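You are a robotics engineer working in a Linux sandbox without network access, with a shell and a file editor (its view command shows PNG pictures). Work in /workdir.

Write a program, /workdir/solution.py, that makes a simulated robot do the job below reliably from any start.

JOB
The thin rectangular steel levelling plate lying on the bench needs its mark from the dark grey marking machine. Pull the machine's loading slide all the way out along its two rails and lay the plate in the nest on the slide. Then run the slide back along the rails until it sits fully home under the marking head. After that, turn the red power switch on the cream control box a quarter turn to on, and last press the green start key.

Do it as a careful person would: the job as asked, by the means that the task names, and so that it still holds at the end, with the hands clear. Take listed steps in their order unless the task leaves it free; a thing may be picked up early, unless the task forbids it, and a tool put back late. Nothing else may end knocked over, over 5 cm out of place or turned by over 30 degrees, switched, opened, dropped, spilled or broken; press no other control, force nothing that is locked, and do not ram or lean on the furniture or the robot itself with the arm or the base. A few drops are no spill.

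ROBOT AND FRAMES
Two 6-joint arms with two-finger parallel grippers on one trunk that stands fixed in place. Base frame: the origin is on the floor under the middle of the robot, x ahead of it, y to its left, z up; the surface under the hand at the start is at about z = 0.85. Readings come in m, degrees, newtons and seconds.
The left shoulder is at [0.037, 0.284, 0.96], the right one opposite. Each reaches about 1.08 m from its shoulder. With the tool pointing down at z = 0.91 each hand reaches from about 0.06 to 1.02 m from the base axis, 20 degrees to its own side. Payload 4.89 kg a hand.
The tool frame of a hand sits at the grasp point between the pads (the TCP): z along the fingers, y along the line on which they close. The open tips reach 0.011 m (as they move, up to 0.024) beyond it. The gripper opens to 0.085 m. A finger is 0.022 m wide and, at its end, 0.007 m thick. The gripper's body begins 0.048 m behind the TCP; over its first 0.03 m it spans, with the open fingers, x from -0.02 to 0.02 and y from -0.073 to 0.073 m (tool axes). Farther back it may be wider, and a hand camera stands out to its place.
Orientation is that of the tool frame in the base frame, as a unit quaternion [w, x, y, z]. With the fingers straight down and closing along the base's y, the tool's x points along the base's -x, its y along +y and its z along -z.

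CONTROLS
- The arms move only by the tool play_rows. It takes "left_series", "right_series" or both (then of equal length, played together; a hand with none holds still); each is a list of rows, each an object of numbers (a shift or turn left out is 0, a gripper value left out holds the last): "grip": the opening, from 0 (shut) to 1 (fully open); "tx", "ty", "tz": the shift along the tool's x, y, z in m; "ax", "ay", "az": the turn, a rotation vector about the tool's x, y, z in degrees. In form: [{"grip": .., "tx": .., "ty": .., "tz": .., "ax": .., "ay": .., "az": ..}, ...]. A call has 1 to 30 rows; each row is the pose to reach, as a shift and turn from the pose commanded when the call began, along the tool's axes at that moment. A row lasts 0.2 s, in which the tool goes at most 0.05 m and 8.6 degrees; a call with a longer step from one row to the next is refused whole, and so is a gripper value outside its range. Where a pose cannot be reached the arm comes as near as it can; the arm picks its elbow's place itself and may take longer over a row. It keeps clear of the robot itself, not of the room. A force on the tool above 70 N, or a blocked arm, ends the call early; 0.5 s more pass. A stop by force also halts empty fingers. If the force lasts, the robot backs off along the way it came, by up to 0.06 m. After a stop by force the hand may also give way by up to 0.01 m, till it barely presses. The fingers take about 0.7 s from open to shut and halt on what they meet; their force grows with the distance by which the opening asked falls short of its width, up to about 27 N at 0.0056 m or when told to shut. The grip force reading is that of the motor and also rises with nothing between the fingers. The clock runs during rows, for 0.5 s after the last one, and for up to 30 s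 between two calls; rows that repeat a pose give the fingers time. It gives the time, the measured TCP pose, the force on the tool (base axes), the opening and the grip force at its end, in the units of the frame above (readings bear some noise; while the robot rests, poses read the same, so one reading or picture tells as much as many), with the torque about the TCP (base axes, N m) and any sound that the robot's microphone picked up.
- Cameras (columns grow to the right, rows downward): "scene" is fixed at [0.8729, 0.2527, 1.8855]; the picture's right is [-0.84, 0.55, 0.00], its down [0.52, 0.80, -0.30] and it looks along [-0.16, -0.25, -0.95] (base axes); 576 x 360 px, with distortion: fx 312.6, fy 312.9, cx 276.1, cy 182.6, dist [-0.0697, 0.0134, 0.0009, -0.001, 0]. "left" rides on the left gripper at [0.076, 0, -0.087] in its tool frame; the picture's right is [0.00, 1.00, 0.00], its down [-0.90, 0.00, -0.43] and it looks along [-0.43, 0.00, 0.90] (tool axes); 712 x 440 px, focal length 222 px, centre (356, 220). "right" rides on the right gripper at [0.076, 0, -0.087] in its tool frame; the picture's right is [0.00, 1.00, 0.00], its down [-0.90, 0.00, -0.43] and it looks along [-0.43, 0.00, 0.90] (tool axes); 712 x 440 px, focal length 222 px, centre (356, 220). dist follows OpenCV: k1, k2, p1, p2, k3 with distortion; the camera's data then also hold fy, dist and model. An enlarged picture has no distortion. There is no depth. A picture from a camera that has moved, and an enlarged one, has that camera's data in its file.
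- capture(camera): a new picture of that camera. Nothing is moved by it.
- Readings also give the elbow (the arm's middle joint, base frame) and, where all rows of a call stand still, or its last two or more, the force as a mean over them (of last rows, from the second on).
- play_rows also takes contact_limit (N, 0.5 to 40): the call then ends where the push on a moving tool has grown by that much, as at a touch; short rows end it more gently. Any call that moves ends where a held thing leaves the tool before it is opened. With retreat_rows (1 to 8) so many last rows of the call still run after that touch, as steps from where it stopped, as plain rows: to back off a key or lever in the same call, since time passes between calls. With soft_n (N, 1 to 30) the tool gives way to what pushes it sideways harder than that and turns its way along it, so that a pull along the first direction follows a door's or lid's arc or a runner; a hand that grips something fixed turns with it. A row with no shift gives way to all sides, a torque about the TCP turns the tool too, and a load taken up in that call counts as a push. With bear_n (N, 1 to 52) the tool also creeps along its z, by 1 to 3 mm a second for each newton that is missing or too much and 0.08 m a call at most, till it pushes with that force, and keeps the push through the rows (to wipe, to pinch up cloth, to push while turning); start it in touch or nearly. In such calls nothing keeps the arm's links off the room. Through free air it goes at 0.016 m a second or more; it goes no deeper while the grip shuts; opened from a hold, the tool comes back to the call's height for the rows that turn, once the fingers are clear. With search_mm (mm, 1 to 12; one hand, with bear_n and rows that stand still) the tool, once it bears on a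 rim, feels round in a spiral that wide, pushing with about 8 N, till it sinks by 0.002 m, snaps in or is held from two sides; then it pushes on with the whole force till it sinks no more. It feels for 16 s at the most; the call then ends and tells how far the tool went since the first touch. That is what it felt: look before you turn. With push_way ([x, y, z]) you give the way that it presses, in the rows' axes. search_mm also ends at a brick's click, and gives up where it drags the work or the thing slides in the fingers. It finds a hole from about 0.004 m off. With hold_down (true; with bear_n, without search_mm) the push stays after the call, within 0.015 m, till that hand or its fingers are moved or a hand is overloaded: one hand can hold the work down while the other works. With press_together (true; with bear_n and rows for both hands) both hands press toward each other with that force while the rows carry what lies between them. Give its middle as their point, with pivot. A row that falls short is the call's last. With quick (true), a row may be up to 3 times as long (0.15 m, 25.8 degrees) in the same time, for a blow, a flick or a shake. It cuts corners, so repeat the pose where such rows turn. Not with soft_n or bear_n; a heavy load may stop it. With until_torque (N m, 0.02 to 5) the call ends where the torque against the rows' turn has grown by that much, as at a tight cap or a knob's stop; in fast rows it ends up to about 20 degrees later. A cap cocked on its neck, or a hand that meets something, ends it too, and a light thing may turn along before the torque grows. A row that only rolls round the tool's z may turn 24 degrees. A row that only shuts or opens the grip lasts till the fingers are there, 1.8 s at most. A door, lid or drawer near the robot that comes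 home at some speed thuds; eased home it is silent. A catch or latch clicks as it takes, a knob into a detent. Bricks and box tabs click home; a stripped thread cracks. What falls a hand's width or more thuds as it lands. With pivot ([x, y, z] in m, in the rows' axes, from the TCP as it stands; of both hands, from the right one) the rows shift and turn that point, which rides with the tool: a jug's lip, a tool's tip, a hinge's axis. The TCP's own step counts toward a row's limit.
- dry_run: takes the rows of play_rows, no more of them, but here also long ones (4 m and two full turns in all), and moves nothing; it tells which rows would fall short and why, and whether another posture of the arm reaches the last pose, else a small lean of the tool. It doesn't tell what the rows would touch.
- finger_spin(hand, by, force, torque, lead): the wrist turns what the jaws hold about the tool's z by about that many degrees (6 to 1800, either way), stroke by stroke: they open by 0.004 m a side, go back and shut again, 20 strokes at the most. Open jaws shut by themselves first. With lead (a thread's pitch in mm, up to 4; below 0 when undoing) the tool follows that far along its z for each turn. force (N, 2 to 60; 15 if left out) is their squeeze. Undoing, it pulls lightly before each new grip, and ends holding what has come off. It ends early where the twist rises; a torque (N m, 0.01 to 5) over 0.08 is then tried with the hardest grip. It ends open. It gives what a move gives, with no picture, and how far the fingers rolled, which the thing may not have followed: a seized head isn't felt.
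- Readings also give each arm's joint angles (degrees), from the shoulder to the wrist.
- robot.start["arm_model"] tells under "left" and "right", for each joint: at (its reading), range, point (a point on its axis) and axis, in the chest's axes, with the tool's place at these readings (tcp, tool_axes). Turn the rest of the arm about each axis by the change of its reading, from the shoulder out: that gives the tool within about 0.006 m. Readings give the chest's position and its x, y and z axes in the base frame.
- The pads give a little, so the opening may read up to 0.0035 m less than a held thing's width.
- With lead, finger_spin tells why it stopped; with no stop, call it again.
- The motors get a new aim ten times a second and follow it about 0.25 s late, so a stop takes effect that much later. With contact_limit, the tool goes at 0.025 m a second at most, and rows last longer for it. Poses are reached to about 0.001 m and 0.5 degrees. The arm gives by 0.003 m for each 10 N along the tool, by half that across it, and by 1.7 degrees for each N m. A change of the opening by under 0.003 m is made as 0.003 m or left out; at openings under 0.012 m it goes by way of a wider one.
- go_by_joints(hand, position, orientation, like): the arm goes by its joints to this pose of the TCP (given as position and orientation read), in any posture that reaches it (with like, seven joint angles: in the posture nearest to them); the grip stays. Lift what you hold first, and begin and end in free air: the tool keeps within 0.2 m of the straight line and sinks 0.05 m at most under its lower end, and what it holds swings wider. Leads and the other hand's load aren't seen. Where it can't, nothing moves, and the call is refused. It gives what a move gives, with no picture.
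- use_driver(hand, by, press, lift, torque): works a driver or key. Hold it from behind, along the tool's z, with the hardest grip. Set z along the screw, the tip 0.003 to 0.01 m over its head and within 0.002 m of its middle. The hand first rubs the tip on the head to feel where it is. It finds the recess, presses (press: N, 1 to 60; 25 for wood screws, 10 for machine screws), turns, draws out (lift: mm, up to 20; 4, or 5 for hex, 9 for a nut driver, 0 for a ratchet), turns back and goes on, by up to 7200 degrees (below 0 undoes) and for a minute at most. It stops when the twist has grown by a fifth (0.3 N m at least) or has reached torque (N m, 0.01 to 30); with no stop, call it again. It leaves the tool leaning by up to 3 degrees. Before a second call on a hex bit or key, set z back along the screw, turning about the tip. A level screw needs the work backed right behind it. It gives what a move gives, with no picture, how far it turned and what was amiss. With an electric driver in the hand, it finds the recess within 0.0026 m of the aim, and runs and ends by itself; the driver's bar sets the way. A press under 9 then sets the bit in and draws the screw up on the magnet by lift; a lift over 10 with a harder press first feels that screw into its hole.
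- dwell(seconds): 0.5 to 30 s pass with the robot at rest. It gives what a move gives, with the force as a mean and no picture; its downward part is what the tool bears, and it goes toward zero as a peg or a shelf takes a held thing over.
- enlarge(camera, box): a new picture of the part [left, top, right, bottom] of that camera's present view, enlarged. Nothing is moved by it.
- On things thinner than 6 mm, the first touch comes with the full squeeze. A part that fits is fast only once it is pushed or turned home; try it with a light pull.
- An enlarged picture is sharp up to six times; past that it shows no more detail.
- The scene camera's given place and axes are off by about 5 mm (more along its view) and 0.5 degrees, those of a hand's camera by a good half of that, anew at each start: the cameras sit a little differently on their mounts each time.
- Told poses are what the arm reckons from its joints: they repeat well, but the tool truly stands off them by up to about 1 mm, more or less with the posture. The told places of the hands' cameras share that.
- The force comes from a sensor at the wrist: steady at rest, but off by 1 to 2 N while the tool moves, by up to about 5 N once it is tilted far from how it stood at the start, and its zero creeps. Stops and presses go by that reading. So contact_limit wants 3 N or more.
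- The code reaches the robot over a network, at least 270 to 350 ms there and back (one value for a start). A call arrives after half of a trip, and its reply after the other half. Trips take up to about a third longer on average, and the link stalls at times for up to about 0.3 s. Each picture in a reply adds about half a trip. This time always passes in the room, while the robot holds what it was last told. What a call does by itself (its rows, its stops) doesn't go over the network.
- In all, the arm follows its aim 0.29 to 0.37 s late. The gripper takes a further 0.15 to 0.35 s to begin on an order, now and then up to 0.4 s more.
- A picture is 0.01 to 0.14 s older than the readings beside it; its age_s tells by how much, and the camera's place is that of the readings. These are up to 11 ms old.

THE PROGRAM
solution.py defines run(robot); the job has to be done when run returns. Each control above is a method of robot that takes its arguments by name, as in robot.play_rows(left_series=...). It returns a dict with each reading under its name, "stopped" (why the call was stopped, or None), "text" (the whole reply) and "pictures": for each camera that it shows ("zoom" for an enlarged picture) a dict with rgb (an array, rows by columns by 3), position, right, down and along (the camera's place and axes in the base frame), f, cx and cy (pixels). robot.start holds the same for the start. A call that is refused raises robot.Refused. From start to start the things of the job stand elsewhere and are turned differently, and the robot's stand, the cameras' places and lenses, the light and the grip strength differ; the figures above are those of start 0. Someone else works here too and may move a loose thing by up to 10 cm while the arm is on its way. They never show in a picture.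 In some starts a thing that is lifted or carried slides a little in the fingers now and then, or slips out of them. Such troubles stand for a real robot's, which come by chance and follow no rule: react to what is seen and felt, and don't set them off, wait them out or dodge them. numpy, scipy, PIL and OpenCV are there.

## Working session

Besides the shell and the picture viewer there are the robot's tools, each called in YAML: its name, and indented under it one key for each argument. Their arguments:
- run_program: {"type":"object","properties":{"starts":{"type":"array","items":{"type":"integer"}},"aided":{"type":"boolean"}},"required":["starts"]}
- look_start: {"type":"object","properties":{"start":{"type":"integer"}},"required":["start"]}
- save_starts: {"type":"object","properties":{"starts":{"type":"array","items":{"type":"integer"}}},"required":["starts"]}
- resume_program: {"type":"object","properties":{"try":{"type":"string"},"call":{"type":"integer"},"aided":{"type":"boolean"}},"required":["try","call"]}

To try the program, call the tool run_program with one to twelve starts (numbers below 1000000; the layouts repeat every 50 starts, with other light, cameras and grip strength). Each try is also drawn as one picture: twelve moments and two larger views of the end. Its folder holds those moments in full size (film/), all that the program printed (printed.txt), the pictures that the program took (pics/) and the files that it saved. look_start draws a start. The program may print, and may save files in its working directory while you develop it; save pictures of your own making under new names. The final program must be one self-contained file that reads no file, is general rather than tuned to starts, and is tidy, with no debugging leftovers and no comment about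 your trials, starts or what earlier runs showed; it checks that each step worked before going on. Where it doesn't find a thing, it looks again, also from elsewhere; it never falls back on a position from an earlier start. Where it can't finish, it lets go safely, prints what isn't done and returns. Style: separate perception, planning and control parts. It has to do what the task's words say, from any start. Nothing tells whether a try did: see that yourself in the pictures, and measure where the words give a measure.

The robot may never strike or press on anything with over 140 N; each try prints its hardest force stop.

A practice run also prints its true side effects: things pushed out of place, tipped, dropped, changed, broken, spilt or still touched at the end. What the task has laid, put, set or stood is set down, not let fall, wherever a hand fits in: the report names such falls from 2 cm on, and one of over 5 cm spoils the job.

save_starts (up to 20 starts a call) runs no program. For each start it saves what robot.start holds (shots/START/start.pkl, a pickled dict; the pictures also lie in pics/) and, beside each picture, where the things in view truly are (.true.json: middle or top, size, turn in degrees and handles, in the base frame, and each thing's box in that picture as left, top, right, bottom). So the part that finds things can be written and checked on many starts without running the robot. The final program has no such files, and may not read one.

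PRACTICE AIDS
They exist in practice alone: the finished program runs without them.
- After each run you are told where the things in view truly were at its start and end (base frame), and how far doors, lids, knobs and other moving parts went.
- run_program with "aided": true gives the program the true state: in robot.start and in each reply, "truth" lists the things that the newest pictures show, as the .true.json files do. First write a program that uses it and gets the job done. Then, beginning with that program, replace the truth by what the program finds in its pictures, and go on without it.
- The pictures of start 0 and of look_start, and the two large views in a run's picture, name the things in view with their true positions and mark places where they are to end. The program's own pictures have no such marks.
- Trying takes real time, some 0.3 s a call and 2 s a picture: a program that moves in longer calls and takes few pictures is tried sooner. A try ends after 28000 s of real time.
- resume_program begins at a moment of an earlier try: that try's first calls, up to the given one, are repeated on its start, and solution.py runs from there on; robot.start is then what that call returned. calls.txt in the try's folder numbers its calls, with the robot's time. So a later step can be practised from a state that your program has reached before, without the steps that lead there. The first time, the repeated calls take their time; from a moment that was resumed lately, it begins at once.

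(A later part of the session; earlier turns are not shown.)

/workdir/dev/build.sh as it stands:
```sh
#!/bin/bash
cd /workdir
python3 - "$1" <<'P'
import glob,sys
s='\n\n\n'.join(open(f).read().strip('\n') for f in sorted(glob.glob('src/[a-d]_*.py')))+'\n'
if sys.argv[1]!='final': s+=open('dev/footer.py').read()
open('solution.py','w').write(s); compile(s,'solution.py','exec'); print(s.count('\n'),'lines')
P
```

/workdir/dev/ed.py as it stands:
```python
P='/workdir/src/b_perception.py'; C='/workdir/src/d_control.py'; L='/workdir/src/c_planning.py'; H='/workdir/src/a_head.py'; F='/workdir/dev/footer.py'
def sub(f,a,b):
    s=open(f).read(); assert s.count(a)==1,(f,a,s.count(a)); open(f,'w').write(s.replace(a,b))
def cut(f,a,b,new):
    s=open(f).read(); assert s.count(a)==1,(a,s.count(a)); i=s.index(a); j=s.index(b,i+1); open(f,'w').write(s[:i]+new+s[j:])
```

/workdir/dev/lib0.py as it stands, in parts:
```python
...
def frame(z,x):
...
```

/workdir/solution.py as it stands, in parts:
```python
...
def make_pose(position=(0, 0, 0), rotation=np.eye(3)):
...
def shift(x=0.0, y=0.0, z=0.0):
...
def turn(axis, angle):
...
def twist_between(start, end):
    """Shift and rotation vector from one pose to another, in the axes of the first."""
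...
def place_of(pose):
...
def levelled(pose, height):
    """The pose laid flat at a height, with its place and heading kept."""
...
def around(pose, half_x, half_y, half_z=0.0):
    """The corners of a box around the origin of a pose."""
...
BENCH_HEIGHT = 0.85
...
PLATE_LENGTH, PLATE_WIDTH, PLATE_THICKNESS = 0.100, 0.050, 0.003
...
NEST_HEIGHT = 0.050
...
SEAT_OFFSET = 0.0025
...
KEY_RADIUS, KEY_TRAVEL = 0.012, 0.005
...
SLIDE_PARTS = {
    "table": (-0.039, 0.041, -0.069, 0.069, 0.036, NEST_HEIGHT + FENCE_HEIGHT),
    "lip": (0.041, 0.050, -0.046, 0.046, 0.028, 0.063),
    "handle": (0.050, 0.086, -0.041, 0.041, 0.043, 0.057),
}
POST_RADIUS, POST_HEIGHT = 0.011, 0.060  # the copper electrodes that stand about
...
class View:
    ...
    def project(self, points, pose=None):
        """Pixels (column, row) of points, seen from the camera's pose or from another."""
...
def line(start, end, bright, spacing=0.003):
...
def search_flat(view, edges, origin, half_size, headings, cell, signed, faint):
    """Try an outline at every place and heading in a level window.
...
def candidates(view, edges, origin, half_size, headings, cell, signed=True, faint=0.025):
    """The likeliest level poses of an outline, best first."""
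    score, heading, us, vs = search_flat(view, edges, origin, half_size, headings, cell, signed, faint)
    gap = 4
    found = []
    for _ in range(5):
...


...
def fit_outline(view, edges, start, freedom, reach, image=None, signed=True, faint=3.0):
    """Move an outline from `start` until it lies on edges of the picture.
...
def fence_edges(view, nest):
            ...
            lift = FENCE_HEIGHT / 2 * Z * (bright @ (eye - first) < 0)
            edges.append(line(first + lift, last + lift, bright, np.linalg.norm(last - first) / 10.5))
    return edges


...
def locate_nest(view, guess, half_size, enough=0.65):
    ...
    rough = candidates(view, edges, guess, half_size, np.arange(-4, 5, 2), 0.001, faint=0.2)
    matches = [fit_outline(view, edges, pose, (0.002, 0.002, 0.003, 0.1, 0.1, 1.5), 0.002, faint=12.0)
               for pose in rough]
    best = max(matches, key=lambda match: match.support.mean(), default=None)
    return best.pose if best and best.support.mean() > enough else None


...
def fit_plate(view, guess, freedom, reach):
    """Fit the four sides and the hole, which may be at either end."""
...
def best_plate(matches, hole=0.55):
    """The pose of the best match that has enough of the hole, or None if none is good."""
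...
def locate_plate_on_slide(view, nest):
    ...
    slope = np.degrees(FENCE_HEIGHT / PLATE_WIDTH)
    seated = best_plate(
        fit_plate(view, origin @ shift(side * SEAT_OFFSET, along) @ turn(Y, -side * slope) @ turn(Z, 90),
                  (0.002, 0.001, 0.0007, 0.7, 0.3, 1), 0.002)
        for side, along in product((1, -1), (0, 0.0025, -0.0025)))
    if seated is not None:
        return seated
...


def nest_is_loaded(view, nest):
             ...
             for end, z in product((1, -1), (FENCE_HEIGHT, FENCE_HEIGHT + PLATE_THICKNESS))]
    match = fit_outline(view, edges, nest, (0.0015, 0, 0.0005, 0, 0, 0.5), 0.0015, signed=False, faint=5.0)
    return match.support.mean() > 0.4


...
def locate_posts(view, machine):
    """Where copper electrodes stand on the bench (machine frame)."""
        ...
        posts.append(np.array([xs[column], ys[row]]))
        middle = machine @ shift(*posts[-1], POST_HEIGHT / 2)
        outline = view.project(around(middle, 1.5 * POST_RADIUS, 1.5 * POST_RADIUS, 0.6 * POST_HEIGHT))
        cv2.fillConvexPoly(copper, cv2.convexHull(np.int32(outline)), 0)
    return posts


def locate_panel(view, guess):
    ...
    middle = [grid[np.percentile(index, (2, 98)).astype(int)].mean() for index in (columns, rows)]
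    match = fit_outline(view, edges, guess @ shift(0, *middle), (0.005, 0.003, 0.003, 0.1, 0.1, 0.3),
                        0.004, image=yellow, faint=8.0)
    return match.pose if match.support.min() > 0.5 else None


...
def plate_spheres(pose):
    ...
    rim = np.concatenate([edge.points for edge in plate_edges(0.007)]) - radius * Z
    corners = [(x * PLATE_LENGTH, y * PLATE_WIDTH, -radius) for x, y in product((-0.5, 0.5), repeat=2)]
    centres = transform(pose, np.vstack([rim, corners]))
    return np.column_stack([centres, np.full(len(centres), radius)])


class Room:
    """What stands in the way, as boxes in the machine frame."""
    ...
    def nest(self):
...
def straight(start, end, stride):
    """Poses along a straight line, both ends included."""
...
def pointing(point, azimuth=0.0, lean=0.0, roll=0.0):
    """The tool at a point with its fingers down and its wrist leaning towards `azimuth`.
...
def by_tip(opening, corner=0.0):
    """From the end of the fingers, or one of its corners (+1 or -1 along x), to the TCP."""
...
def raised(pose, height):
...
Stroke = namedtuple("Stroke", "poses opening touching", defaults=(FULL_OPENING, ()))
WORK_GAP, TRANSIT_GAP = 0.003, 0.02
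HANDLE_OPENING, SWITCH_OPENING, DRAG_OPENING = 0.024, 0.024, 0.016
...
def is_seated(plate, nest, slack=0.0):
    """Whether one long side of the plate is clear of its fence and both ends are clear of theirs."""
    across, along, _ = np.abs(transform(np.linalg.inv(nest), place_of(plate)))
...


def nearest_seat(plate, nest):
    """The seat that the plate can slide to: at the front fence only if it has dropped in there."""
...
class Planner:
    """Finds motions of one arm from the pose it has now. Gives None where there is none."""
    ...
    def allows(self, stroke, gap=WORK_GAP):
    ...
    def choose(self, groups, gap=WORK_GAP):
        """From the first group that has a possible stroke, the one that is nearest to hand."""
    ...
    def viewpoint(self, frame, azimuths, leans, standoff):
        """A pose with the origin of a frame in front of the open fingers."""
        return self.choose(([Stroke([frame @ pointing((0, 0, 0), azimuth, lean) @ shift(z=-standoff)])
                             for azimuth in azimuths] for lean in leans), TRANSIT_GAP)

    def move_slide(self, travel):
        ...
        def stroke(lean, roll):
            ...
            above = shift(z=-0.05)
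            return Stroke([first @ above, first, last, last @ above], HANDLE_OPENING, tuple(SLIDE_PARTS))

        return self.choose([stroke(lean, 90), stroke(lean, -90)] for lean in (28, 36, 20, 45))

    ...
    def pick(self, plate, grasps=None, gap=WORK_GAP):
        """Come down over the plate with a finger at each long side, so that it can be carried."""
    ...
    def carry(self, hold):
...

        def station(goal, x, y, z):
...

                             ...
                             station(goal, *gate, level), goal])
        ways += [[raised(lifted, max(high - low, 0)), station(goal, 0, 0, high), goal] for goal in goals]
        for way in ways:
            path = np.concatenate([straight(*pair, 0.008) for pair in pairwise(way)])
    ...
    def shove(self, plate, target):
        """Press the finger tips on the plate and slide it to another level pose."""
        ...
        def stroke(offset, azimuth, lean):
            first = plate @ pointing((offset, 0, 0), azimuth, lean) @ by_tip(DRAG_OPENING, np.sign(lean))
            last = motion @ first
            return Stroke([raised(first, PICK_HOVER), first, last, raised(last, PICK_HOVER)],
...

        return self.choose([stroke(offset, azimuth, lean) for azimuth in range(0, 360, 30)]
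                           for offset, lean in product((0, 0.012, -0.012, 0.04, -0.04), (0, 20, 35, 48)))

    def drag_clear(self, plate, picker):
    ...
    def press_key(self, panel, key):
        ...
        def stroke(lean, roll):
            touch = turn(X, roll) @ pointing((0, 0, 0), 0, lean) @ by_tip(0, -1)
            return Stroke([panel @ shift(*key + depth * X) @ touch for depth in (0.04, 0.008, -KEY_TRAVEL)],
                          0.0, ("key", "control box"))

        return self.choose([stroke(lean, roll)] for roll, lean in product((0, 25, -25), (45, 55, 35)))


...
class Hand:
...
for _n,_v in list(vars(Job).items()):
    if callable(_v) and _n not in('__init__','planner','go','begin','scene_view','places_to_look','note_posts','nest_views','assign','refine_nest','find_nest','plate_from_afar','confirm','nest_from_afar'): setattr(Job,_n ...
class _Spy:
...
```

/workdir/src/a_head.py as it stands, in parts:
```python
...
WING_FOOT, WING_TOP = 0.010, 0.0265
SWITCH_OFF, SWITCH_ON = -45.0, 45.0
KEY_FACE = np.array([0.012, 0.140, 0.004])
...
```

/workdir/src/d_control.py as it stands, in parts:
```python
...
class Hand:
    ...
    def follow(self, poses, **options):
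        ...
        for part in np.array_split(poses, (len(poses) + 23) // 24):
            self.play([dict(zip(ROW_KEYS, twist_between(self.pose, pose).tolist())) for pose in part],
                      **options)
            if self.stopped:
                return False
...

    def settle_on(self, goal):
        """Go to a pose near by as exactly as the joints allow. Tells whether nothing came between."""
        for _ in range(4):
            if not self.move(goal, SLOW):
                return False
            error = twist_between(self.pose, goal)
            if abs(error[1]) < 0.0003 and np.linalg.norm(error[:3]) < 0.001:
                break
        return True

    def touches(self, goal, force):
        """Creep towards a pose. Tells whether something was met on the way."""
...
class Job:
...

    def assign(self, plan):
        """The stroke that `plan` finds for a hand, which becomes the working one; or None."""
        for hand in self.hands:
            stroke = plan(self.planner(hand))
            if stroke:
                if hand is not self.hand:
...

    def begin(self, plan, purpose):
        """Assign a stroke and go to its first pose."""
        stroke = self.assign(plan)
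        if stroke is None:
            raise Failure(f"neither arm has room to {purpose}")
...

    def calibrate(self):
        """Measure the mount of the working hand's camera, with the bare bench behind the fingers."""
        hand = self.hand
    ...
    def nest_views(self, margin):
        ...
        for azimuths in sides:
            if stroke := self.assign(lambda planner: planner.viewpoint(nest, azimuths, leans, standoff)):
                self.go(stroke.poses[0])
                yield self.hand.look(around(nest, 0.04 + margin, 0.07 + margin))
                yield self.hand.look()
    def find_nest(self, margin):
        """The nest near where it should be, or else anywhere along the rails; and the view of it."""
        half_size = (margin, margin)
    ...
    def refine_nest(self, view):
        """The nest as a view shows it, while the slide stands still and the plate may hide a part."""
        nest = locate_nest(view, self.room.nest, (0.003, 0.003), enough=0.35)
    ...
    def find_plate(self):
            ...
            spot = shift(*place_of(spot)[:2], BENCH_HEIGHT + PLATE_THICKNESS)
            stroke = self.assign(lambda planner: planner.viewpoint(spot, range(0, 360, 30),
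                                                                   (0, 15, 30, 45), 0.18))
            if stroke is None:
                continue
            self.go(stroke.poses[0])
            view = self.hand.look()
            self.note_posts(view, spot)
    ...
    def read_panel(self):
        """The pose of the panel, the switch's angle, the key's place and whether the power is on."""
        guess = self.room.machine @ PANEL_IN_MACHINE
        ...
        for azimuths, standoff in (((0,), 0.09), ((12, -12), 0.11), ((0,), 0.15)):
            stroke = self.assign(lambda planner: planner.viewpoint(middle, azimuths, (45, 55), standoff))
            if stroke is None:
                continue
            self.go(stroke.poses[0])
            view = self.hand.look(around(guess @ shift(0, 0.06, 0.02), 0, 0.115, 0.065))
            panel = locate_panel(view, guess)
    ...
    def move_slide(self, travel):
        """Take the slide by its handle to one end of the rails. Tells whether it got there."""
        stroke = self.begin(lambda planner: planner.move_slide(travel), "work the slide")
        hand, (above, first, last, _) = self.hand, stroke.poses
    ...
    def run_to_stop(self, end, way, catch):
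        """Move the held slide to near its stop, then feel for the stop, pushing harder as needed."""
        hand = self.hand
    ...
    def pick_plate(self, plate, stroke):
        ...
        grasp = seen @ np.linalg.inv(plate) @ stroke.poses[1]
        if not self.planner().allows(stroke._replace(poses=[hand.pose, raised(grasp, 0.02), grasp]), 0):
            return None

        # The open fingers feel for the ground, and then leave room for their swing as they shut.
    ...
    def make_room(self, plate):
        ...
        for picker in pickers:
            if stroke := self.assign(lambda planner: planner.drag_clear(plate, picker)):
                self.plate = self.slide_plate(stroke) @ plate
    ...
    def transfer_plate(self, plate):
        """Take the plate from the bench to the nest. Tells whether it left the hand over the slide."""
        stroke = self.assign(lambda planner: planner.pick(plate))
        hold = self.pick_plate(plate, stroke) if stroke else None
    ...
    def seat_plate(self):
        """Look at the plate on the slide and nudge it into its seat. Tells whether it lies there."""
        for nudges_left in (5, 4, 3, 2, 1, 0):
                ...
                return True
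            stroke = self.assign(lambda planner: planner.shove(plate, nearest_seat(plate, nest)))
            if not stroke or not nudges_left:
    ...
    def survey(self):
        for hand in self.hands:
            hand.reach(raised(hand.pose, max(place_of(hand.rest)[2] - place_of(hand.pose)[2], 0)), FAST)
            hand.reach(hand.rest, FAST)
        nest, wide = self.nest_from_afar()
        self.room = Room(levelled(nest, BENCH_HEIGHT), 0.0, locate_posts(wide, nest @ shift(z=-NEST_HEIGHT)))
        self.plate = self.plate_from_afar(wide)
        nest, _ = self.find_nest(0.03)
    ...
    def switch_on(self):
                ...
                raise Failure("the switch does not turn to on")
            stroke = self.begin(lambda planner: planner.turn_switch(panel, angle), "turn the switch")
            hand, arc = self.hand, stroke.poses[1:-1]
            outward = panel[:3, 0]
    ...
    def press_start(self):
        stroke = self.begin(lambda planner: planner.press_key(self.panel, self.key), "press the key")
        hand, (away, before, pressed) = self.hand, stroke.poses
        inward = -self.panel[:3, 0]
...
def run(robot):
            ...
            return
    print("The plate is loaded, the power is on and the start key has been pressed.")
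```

```bash
cd /workdir; sed -n '/>press_start/,$p' runs/015_start23/trace.txt | cut -c1-150; python3 - <<'E'
import glob
s='\n\n\n'.join(open(f).read().strip('\n') for f in sorted(glob.glob('/workdir/src/[a-d]_*.py')))+'\n'
s+='''

def run(robot):
    from PIL import Image
    st=robot.start
    w,x,y,z=st['left_orientation']
    pose=make_pose(st['left_position'],Rotation.from_quat([x,y,z,w]).as_matrix())
    M=shift(0.912,-0.106,0.85)@turn(Z,135)
    goal=M@pointing((0.15,0.26,0.135),0,45)
    rows=[dict(zip(ROW_KEYS,twist_between(pose,p).tolist())) for p in straight(pose,goal,0.035)[1:]]
    for r in rows: r['grip']=1.0
    d=robot.play_rows(left_series=rows); print(d['clock'])
    ims=[]
    for i in range(12):
        r=robot.capture(camera='left')
        print(i,[ t.get('now') for t in r.get('truth',[]) if 'stylus' in t['name']],end=' ')
        ims.append(r['pictures']['left']['rgb'][::-1,::-1][60:340,100:612:])
        if i>5: d=robot.dwell(seconds=1); print(d['clock'],[l for l in d['text'].split('\\n') if 'heard' in l])
    Image.fromarray(np.vstack([np.hstack(ims[i:i+3]) for i in (0,3,6,9)])).save('watch.png')
'''
open('/workdir/solution.py','w').write(s)
E
```

```text
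>press_start t=148.1
  [76] 151.0 l 1r  [132.7 260.5 134. ][ 0.1 44.8 -0.2] w0.0 F[-0.9, -2.8, 0.9] T[0.35, -0.08, 0.14]  
  [77] 153.3 l 3r  [146.3 329.4  80.5][-0.  44.9  0.3] w0.0 F[-1.1, -2.8, 1.1] T[0.36, -0.1, 0.17]  
  [78] 154.7 l 2r  [114.8 329.9  79.9][ 0.2 45.1 -0. ] w0.0 F[-1.0, -2.7, 1.7] T[0.4, -0.03, 0.13]  
  [79] 157.7 l 10r {'contact_limit': 10} [100.6 329.7  80.1][-0.3 44.6 -0.2] w0.0 F[-2.9, 0.0, 1.6] T[0.39, -0.03, 0.13] ['heard: click'] stopped in r
  [80] 158.9 l 1r  [113.6 330.8  79.7][-0.3 45.4 -0.2] w0.0 F[-1.1, -2.8, 1.0] T[0.36, -0.11, 0.16]  
  [81] 160.2 l 2r  [146.3 329.7  79. ][ 0.1 45.1  0.3] w0.0 F[-0.7, -2.7, 1.2] T[0.37, -0.05, 0.13]  
>withdraw t=160.2
  [82] 163.9 l 14r  [350.5   9.6 258.1][22.5 22.3 -2.2] w0.0 F[0.2, -1.1, 0.8] T[0.18, 0.04, 0.0]  
  [83] 167.7 l 14r  [689.1   4.2 369.9][44.8  0.3 -0.3] w0.0 F[0.4, 0.4, 0.7] T[-0.06, 0.07, 0.0]  
  [84] 169.8 l 1r  [689.    4.3 370.1][45.2  0.2 -0.3] w0.0853 F[0.2, 0.3, 0.3] T[-0.05, 0.04, -0.01]  
The plate is loaded, the power is on and the start key has been pressed.
```

resume_program:
  try: "015_start23"
  call: 81
  aided: true

```text
start 23: the program ran to its end; ended at 179 s after 19 calls; force stops 0; side effects: none; picture: runs/018_start23/film.png
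truly, at the start (base frame, m): dot-peen marker loading slide middle [0.906, -0.1, 0.894], slid to 0.0 (shut 0.0, open 0.17); one hundred by fifty millimetre levelling plate middle [0.818, 0.159, 0.851], turned -92.0 degrees; dot-peen marker marking nest top [0.912, -0.106, 0.9], turned -135.0 degrees; dot-peen marker power switch middle [0.719, -0.182, 0.916], turned to 0.0 degrees (shut 0.0, open 90.0); dot-peen marker start key middle [0.624, -0.285, 0.92], slid to -0.0 (shut 0.0, open 0.005); dot-peen marker text dial middle [0.669, -0.231, 0.916], turned to -0.0 degrees (shut 0.0, open 90.0); dot-peen marker stylus middle [0.912, -0.106, 1.046], slid to 0.0 (shut 0.0, open 0.047)
truly, at the end (base frame, m): dot-peen marker loading slide middle [0.906, -0.1, 0.894], slid to 0.0 (shut 0.0, open 0.17); one hundred by fifty millimetre levelling plate middle [0.911, -0.105, 0.903], turned -135.0 degrees; dot-peen marker marking nest top [0.912, -0.106, 0.9], turned -135.0 degrees; dot-peen marker power switch middle [0.719, -0.182, 0.916], turned to 90.0 degrees (shut 0.0, open 90.0); dot-peen marker start key middle [0.624, -0.285, 0.92], slid to -0.0 (shut 0.0, open 0.005); dot-peen marker text dial middle [0.669, -0.231, 0.916], turned to -0.0 degrees (shut 0.0, open 90.0); dot-peen marker stylus middle [0.912, -0.106, 1.045], slid to 0.0003 (shut 0.0, open 0.047); caps drawer middle [0.739, -0.031, 0.688], slid to 0.0 (shut 0.0, open 0.464)
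truly, parts that move: dot-peen marker loading slide slides from 0 (shut) to 170 (open) mm: 0 at the start, 0 to 170 on the way, 0 at the end; dot-peen marker power switch turns from 0 (shut) to 90 (open) degrees: 0 at the start, 0 to 90 on the way, 90 at the end; dot-peen marker start key slides from 0 (shut) to 5 (open) mm: -0 at the start, -0 to 4.5 on the way, -0 at the end; dot-peen marker text dial turns from 0 (shut) to 90 (open) degrees: -0 at the start, -0 to -0 on the way, -0 at the end; dot-peen marker stylus slides from 0 (shut) to 47 (open) mm: 0 at the start, 0 to 45.6 on the way, 0.3 at the end; caps drawer slides from 0 (shut) to 464 (open) mm: 0 at the start, 0 to 0 on the way, 0 at the end; bushes drawer slides from 0 (shut) to 464 (open) mm: 0 at the start, 0 to 0 on the way, 0 at the end
162.6
0 [0.0003] 1 [0.0003] 2 [0.0003] 3 [0.0003] 4 [0.0003] 5 [0.0003] 6 [0.0003] 167.6 []
7 [0.0003] 169.8 []
8 [0.0003] 172.1 []
9 [0.0003] 174.4 []
10 [0.0003] 176.6 []
11 [0.0003] 178.9 []
```

View /workdir/runs/018_start23/watch.png

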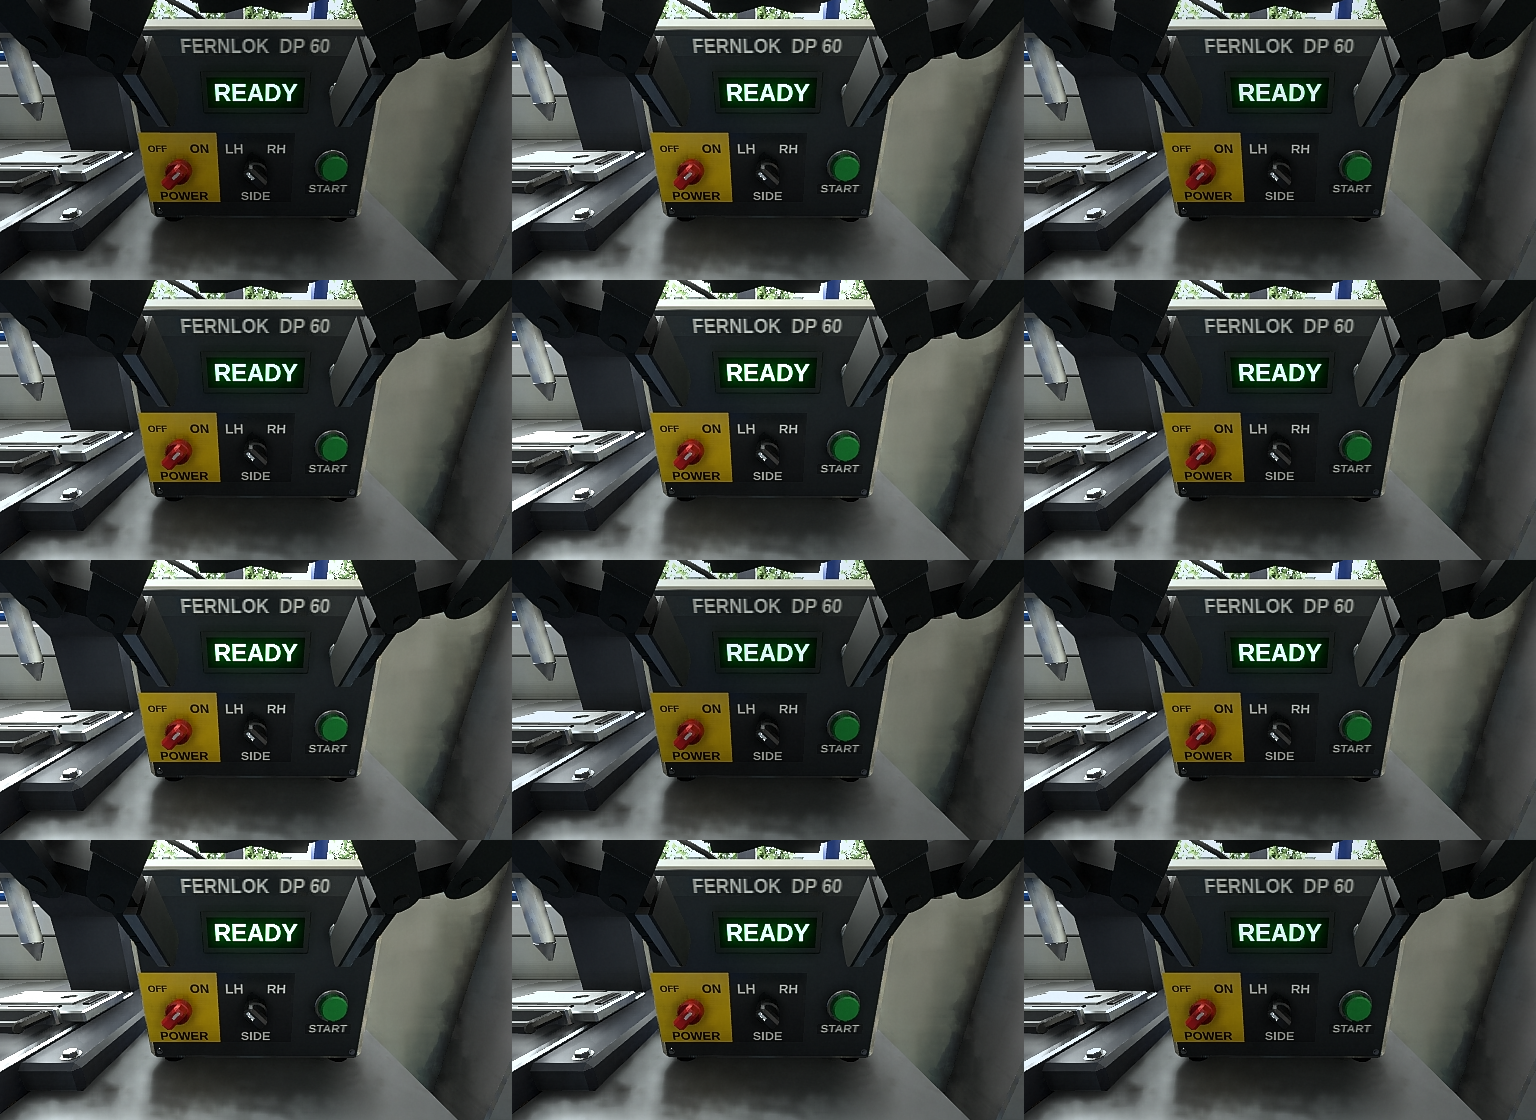

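```bash
cd /workdir; ls runs/018_start23; dev/build.sh
```

```text
calls.txt
film
film.png
pics
printed.txt
solution.py
watch.png
1569 lines
```

```bash
cd /workdir/dev; python3 - <<'E'
from ed import *
# ---- perception
sub(P,'''    score, heading, us, vs = search_flat(view, edges, origin, half_size, headings, cell, signed, faint)
''','''    score, heading, us, vs = search_flat(view, edges, origin, half_size, headings, cell,
                                         signed, faint)
''')
sub(P,'''            edges.append(line(first + lift, last + lift, bright, np.linalg.norm(last - first) / 10.5))
''','''            spacing = np.linalg.norm(last - first) / 10.5
            edges.append(line(first + lift, last + lift, bright, spacing))
''')
sub(P,'''    matches = [fit_outline(view, edges, pose, (0.002, 0.002, 0.003, 0.1, 0.1, 1.5), 0.002, faint=12.0)
               for pose in rough]
''','''    freedom = (0.002, 0.002, 0.003, 0.1, 0.1, 1.5)
    matches = [fit_outline(view, edges, pose, freedom, 0.002, faint=12.0) for pose in rough]
''')
sub(P,'''    seated = best_plate(
        fit_plate(view, origin @ shift(side * SEAT_OFFSET, along) @ turn(Y, -side * slope) @ turn(Z, 90),
                  (0.002, 0.001, 0.0007, 0.7, 0.3, 1), 0.002)
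        for side, along in product((1, -1), (0, 0.0025, -0.0025)))
''','''    seats = [origin @ shift(side * SEAT_OFFSET, along) @ turn(Y, -side * slope) @ turn(Z, 90)
             for side, along in product((1, -1), (0, 0.0025, -0.0025))]
    seated = best_plate(fit_plate(view, seat, (0.002, 0.001, 0.0007, 0.7, 0.3, 1), 0.002)
                        for seat in seats)
''')
sub(P,'''    match = fit_outline(view, edges, nest, (0.0015, 0, 0.0005, 0, 0, 0.5), 0.0015, signed=False, faint=5.0)
''','''    freedom = (0.0015, 0, 0.0005, 0, 0, 0.5)
    match = fit_outline(view, edges, nest, freedom, 0.0015, signed=False, faint=5.0)
''')
sub(P,'''        middle = machine @ shift(*posts[-1], POST_HEIGHT / 2)
        outline = view.project(around(middle, 1.5 * POST_RADIUS, 1.5 * POST_RADIUS, 0.6 * POST_HEIGHT))
        cv2.fillConvexPoly(copper, cv2.convexHull(np.int32(outline)), 0)
''','''        middle = machine @ shift(*posts[-1], POST_HEIGHT / 2)
        hull = around(middle, 1.5 * POST_RADIUS, 1.5 * POST_RADIUS, 0.6 * POST_HEIGHT)
        cv2.fillConvexPoly(copper, cv2.convexHull(np.int32(view.project(hull))), 0)
''')
sub(P,'''    match = fit_outline(view, edges, guess @ shift(0, *middle), (0.005, 0.003, 0.003, 0.1, 0.1, 0.3),
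                        0.004, image=yellow, faint=8.0)
''','''    freedom = (0.005, 0.003, 0.003, 0.1, 0.1, 0.3)
    match = fit_outline(view, edges, guess @ shift(0, *middle), freedom, 0.004, yellow, faint=8.0)
''')
# ---- planning
sub(L,'''    corners = [(x * PLATE_LENGTH, y * PLATE_WIDTH, -radius) for x, y in product((-0.5, 0.5), repeat=2)]
''','''    corners = around(shift(z=-radius), PLATE_LENGTH / 2, PLATE_WIDTH / 2)
''')
sub(L,'"""Whether one long side of the plate is clear of its fence and both ends are clear of theirs."""','"""Whether one long side of the plate and both its ends lie inside their fences."""')
sub(L,'''        return self.choose(([Stroke([frame @ pointing((0, 0, 0), azimuth, lean) @ shift(z=-standoff)])
                             for azimuth in azimuths] for lean in leans), TRANSIT_GAP)
''','''        def stroke(azimuth, lean):
            return Stroke([frame @ pointing((0, 0, 0), azimuth, lean) @ shift(z=-standoff)])

        return self.choose(([stroke(azimuth, lean) for azimuth in azimuths] for lean in leans),
                           TRANSIT_GAP)
''')
sub(L,'''            return Stroke([first @ above, first, last, last @ above], HANDLE_OPENING, tuple(SLIDE_PARTS))
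''','''            return Stroke([first @ above, first, last, last @ above],
                          HANDLE_OPENING, tuple(SLIDE_PARTS))
''')
sub(L,'''        ways += [[raised(lifted, max(high - low, 0)), station(goal, 0, 0, high), goal] for goal in goals]
''','''        for goal in goals:
            ways.append([raised(lifted, max(high - low, 0)), station(goal, 0, 0, high), goal])
''')
sub(L,'''            first = plate @ pointing((offset, 0, 0), azimuth, lean) @ by_tip(DRAG_OPENING, np.sign(lean))
''','''            tips = plate @ pointing((offset, 0, 0), azimuth, lean)
            first = tips @ by_tip(DRAG_OPENING, np.sign(lean))
''')
sub(L,'''        return self.choose([stroke(offset, azimuth, lean) for azimuth in range(0, 360, 30)]
                           for offset, lean in product((0, 0.012, -0.012, 0.04, -0.04), (0, 20, 35, 48)))
''','''        offsets, leans = (0, 0.012, -0.012, 0.04, -0.04), (0, 20, 35, 48)
        return self.choose([stroke(offset, azimuth, lean) for azimuth in range(0, 360, 30)]
                           for offset, lean in product(offsets, leans))
''')
sub(L,'''            return Stroke([panel @ shift(*key + depth * X) @ touch for depth in (0.04, 0.008, -KEY_TRAVEL)],
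                          0.0, ("key", "control box"))

        return self.choose([stroke(lean, roll)] for roll, lean in product((0, 25, -25), (45, 55, 35)))
''','''            poses = [panel @ shift(*key + out * X) @ touch for out in (0.04, 0.008, -KEY_TRAVEL)]
            return Stroke(poses, 0.0, ("key", "control box"))

        return self.choose([stroke(lean, roll)] for roll in (0, 25, -25) for lean in (45, 55, 35))
''')
# ---- control
sub(C,'''            self.play([dict(zip(ROW_KEYS, twist_between(self.pose, pose).tolist())) for pose in part],
                      **options)
''','''            rows = [dict(zip(ROW_KEYS, twist_between(self.pose, pose).tolist())) for pose in part]
            self.play(rows, **options)
''')
cut(C,'    def settle_on(self, goal):','    def touches','''    def settle_on(self, goal):
        """Go to a pose near by as exactly as the joints allow, unless the arm is stopped."""
        for _ in range(4):
            if not self.move(goal, SLOW):
                return
            error = twist_between(self.pose, goal)
            if abs(error[1]) < 0.0003 and np.linalg.norm(error[:3]) < 0.001:
                return

''')
sub(C,'''"""Measure the mount of the working hand's camera, with the bare bench behind the fingers."""''','''"""Measure the mount of the working hand's camera, with bare bench behind the fingers."""''')
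sub(C,'''    def calibrate(self):
''','''    def take_viewpoint(self, frame, azimuths, leans, standoff):
        """Bring a hand's camera to look at the origin of a frame. Tells whether one could."""
        stroke = self.assign(lambda planner: planner.viewpoint(frame, azimuths, leans, standoff))
        if stroke:
            self.go(stroke.poses[0])
        return stroke is not None

    def calibrate(self):
''')
sub(C,'''            if stroke := self.assign(lambda planner: planner.viewpoint(nest, azimuths, leans, standoff)):
                self.go(stroke.poses[0])
''','''            if self.take_viewpoint(nest, azimuths, leans, standoff):
''')
sub(C,'''            stroke = self.assign(lambda planner: planner.viewpoint(spot, range(0, 360, 30),
                                                                   (0, 15, 30, 45), 0.18))
            if stroke is None:
                continue
            self.go(stroke.poses[0])
''','''            if not self.take_viewpoint(spot, range(0, 360, 30), (0, 15, 30, 45), 0.18):
                continue
''')
sub(C,'''            stroke = self.assign(lambda planner: planner.viewpoint(middle, azimuths, (45, 55), standoff))
            if stroke is None:
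                continue
            self.go(stroke.poses[0])
''','''            if not self.take_viewpoint(middle, azimuths, (45, 55), standoff):
                continue
''')
sub(C,'"""The nest near where it should be, or else anywhere along the rails; and the view of it."""','"""The nest near where it should be, or else anywhere along the rails; and its view."""')
sub(C,'"""The nest as a view shows it, while the slide stands still and the plate may hide a part."""','"""The nest of the resting slide as a view shows it, though the plate may hide a part."""')
sub(C,'''"""The pose of the panel, the switch's angle, the key's place and whether the power is on."""''','''"""The panel's pose, the switch's angle, the key's place, and whether the power is on."""''')
sub(C,'"""Move the held slide to near its stop, then feel for the stop, pushing harder as needed."""','"""Move the held slide to near its stop, then feel for it, pushing harder as needed."""')
sub(C,'''        if not self.planner().allows(stroke._replace(poses=[hand.pose, raised(grasp, 0.02), grasp]), 0):
            return None
''','''        descent = stroke._replace(poses=[hand.pose, raised(grasp, 0.02), grasp])
        if not self.planner().allows(descent, gap=0):
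            return None
''')
sub(C,'"""Take the plate from the bench to the nest. Tells whether it left the hand over the slide."""','"""Take the plate from the bench to the nest. Tells whether it got on to the slide."""')
sub(C,'"""Look at the plate on the slide and nudge it into its seat. Tells whether it lies there."""','"""Look at the plate on the slide and nudge it into its seat. Tells whether it is there."""')
sub(C,'''            hand.reach(raised(hand.pose, max(place_of(hand.rest)[2] - place_of(hand.pose)[2], 0)), FAST)
''','''            rise = max(place_of(hand.rest)[2] - place_of(hand.pose)[2], 0)
            hand.reach(raised(hand.pose, rise), FAST)
''')
sub(C,'''        self.room = Room(levelled(nest, BENCH_HEIGHT), 0.0, locate_posts(wide, nest @ shift(z=-NEST_HEIGHT)))
''','''        machine = levelled(nest, BENCH_HEIGHT)
        self.room = Room(machine, 0.0, locate_posts(wide, machine))
''')
sub(C,'''            stroke = self.begin(lambda planner: planner.turn_switch(panel, angle), "turn the switch")
''','''            stroke = self.begin("turn the switch", Planner.turn_switch, panel, angle)
''')
sub(C,'''        stroke = self.begin(lambda planner: planner.press_key(self.panel, self.key), "press the key")
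''','''        stroke = self.begin("press the key", Planner.press_key, self.panel, self.key)
''')
sub(C,'''self.begin(lambda planner: planner.move_slide(travel), "work the slide")''','''self.begin("work the slide", Planner.move_slide, travel)''')
sub(C,'''    def begin(self, plan, purpose):
        """Assign a stroke and go to its first pose."""
        stroke = self.assign(plan)
''','''    def begin(self, purpose, plan, *arguments):
        """Assign a stroke and go to its first pose."""
        stroke = self.assign(plan, *arguments)
''')
sub(C,'''    def assign(self, plan):
        """The stroke that `plan` finds for a hand, which becomes the working one; or None."""
        for hand in self.hands:
            stroke = plan(self.planner(hand))
''','''    def assign(self, plan, *arguments):
        """The stroke that a planner's method finds for a hand, which then works; or None."""
        for hand in self.hands:
            stroke = plan(self.planner(hand), *arguments)
''')
sub(C,'self.assign(lambda planner: planner.viewpoint(frame, azimuths, leans, standoff))','self.assign(Planner.viewpoint, frame, azimuths, leans, standoff)')
sub(C,'self.assign(lambda planner: planner.drag_clear(plate, picker))','self.assign(Planner.drag_clear, plate, picker)')
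sub(C,'self.assign(lambda planner: planner.pick(plate))','self.assign(Planner.pick, plate)')
sub(C,'self.assign(lambda planner: planner.shove(plate, nearest_seat(plate, nest)))','self.assign(Planner.shove, plate, nearest_seat(plate, nest))')
sub(F,"'plate_from_afar','confirm',","'plate_from_afar','confirm','take_viewpoint',")
E
cd ..; awk 'length>100{print FILENAME":"FNR": "$0}' src/*.py; grep -n lambda src/d_control.py; dev/build.sh final; python3 - <<'E'
import ast,re
s=open('/workdir/solution.py').read(); t=ast.parse(s)
names=set()
for n in ast.walk(t):
    if isinstance(n,(ast.FunctionDef,ast.ClassDef)): names.add(n.name)
    if isinstance(n,ast.Name) and isinstance(n.ctx,ast.Store): names.add(n.id)
    if isinstance(n,ast.alias): names.add(n.asname or n.name)
    if isinstance(n,ast.Attribute) and isinstance(n.ctx,ast.Store): names.add(n.attr)
print([n for n in names if len(re.findall(r'\b'+re.escape(n)+r'\b',s))<2])
E
```

```text
412:        seat = min(both_ways(seat_in(self.refine_nest(view))), key=lambda face: effort(face, plate))
1502 lines
['SWITCH_OFF']
```

```bash
cd /workdir/dev; python3 - <<'E'
from ed import *
sub(H,'SWITCH_OFF, SWITCH_ON = -45.0, 45.0','SWITCH_ON = 45.0')
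cut(C,'def run(robot):','    print("The plate is loaded','''def run(robot):
    job = Job(robot)
    steps = [("find the marking machine", job.survey),
             ("pull the slide out and lay the plate in the nest", job.load_plate),
             ("run the slide home", job.run_in),
             ("turn the power switch on", job.switch_on),
             ("press the start key", job.press_start),
             ("draw the hands back", job.withdraw)]
    troubles = (Failure, robot.Refused, ValueError)
    for number, (_, step) in enumerate(steps):
        try:
            step()
        except troubles as trouble:
            print(f"Stopped, because {trouble}.")
            print("Not done:", "; ".join(name for name, _ in steps[number:]))
            try:
                job.let_go()
                job.withdraw()
            except troubles as further_trouble:
                print(f"The hand stays where it is, because {further_trouble}.")
            return
''')
E
cd ..; dev/build.sh
```

```text
1583 lines
```

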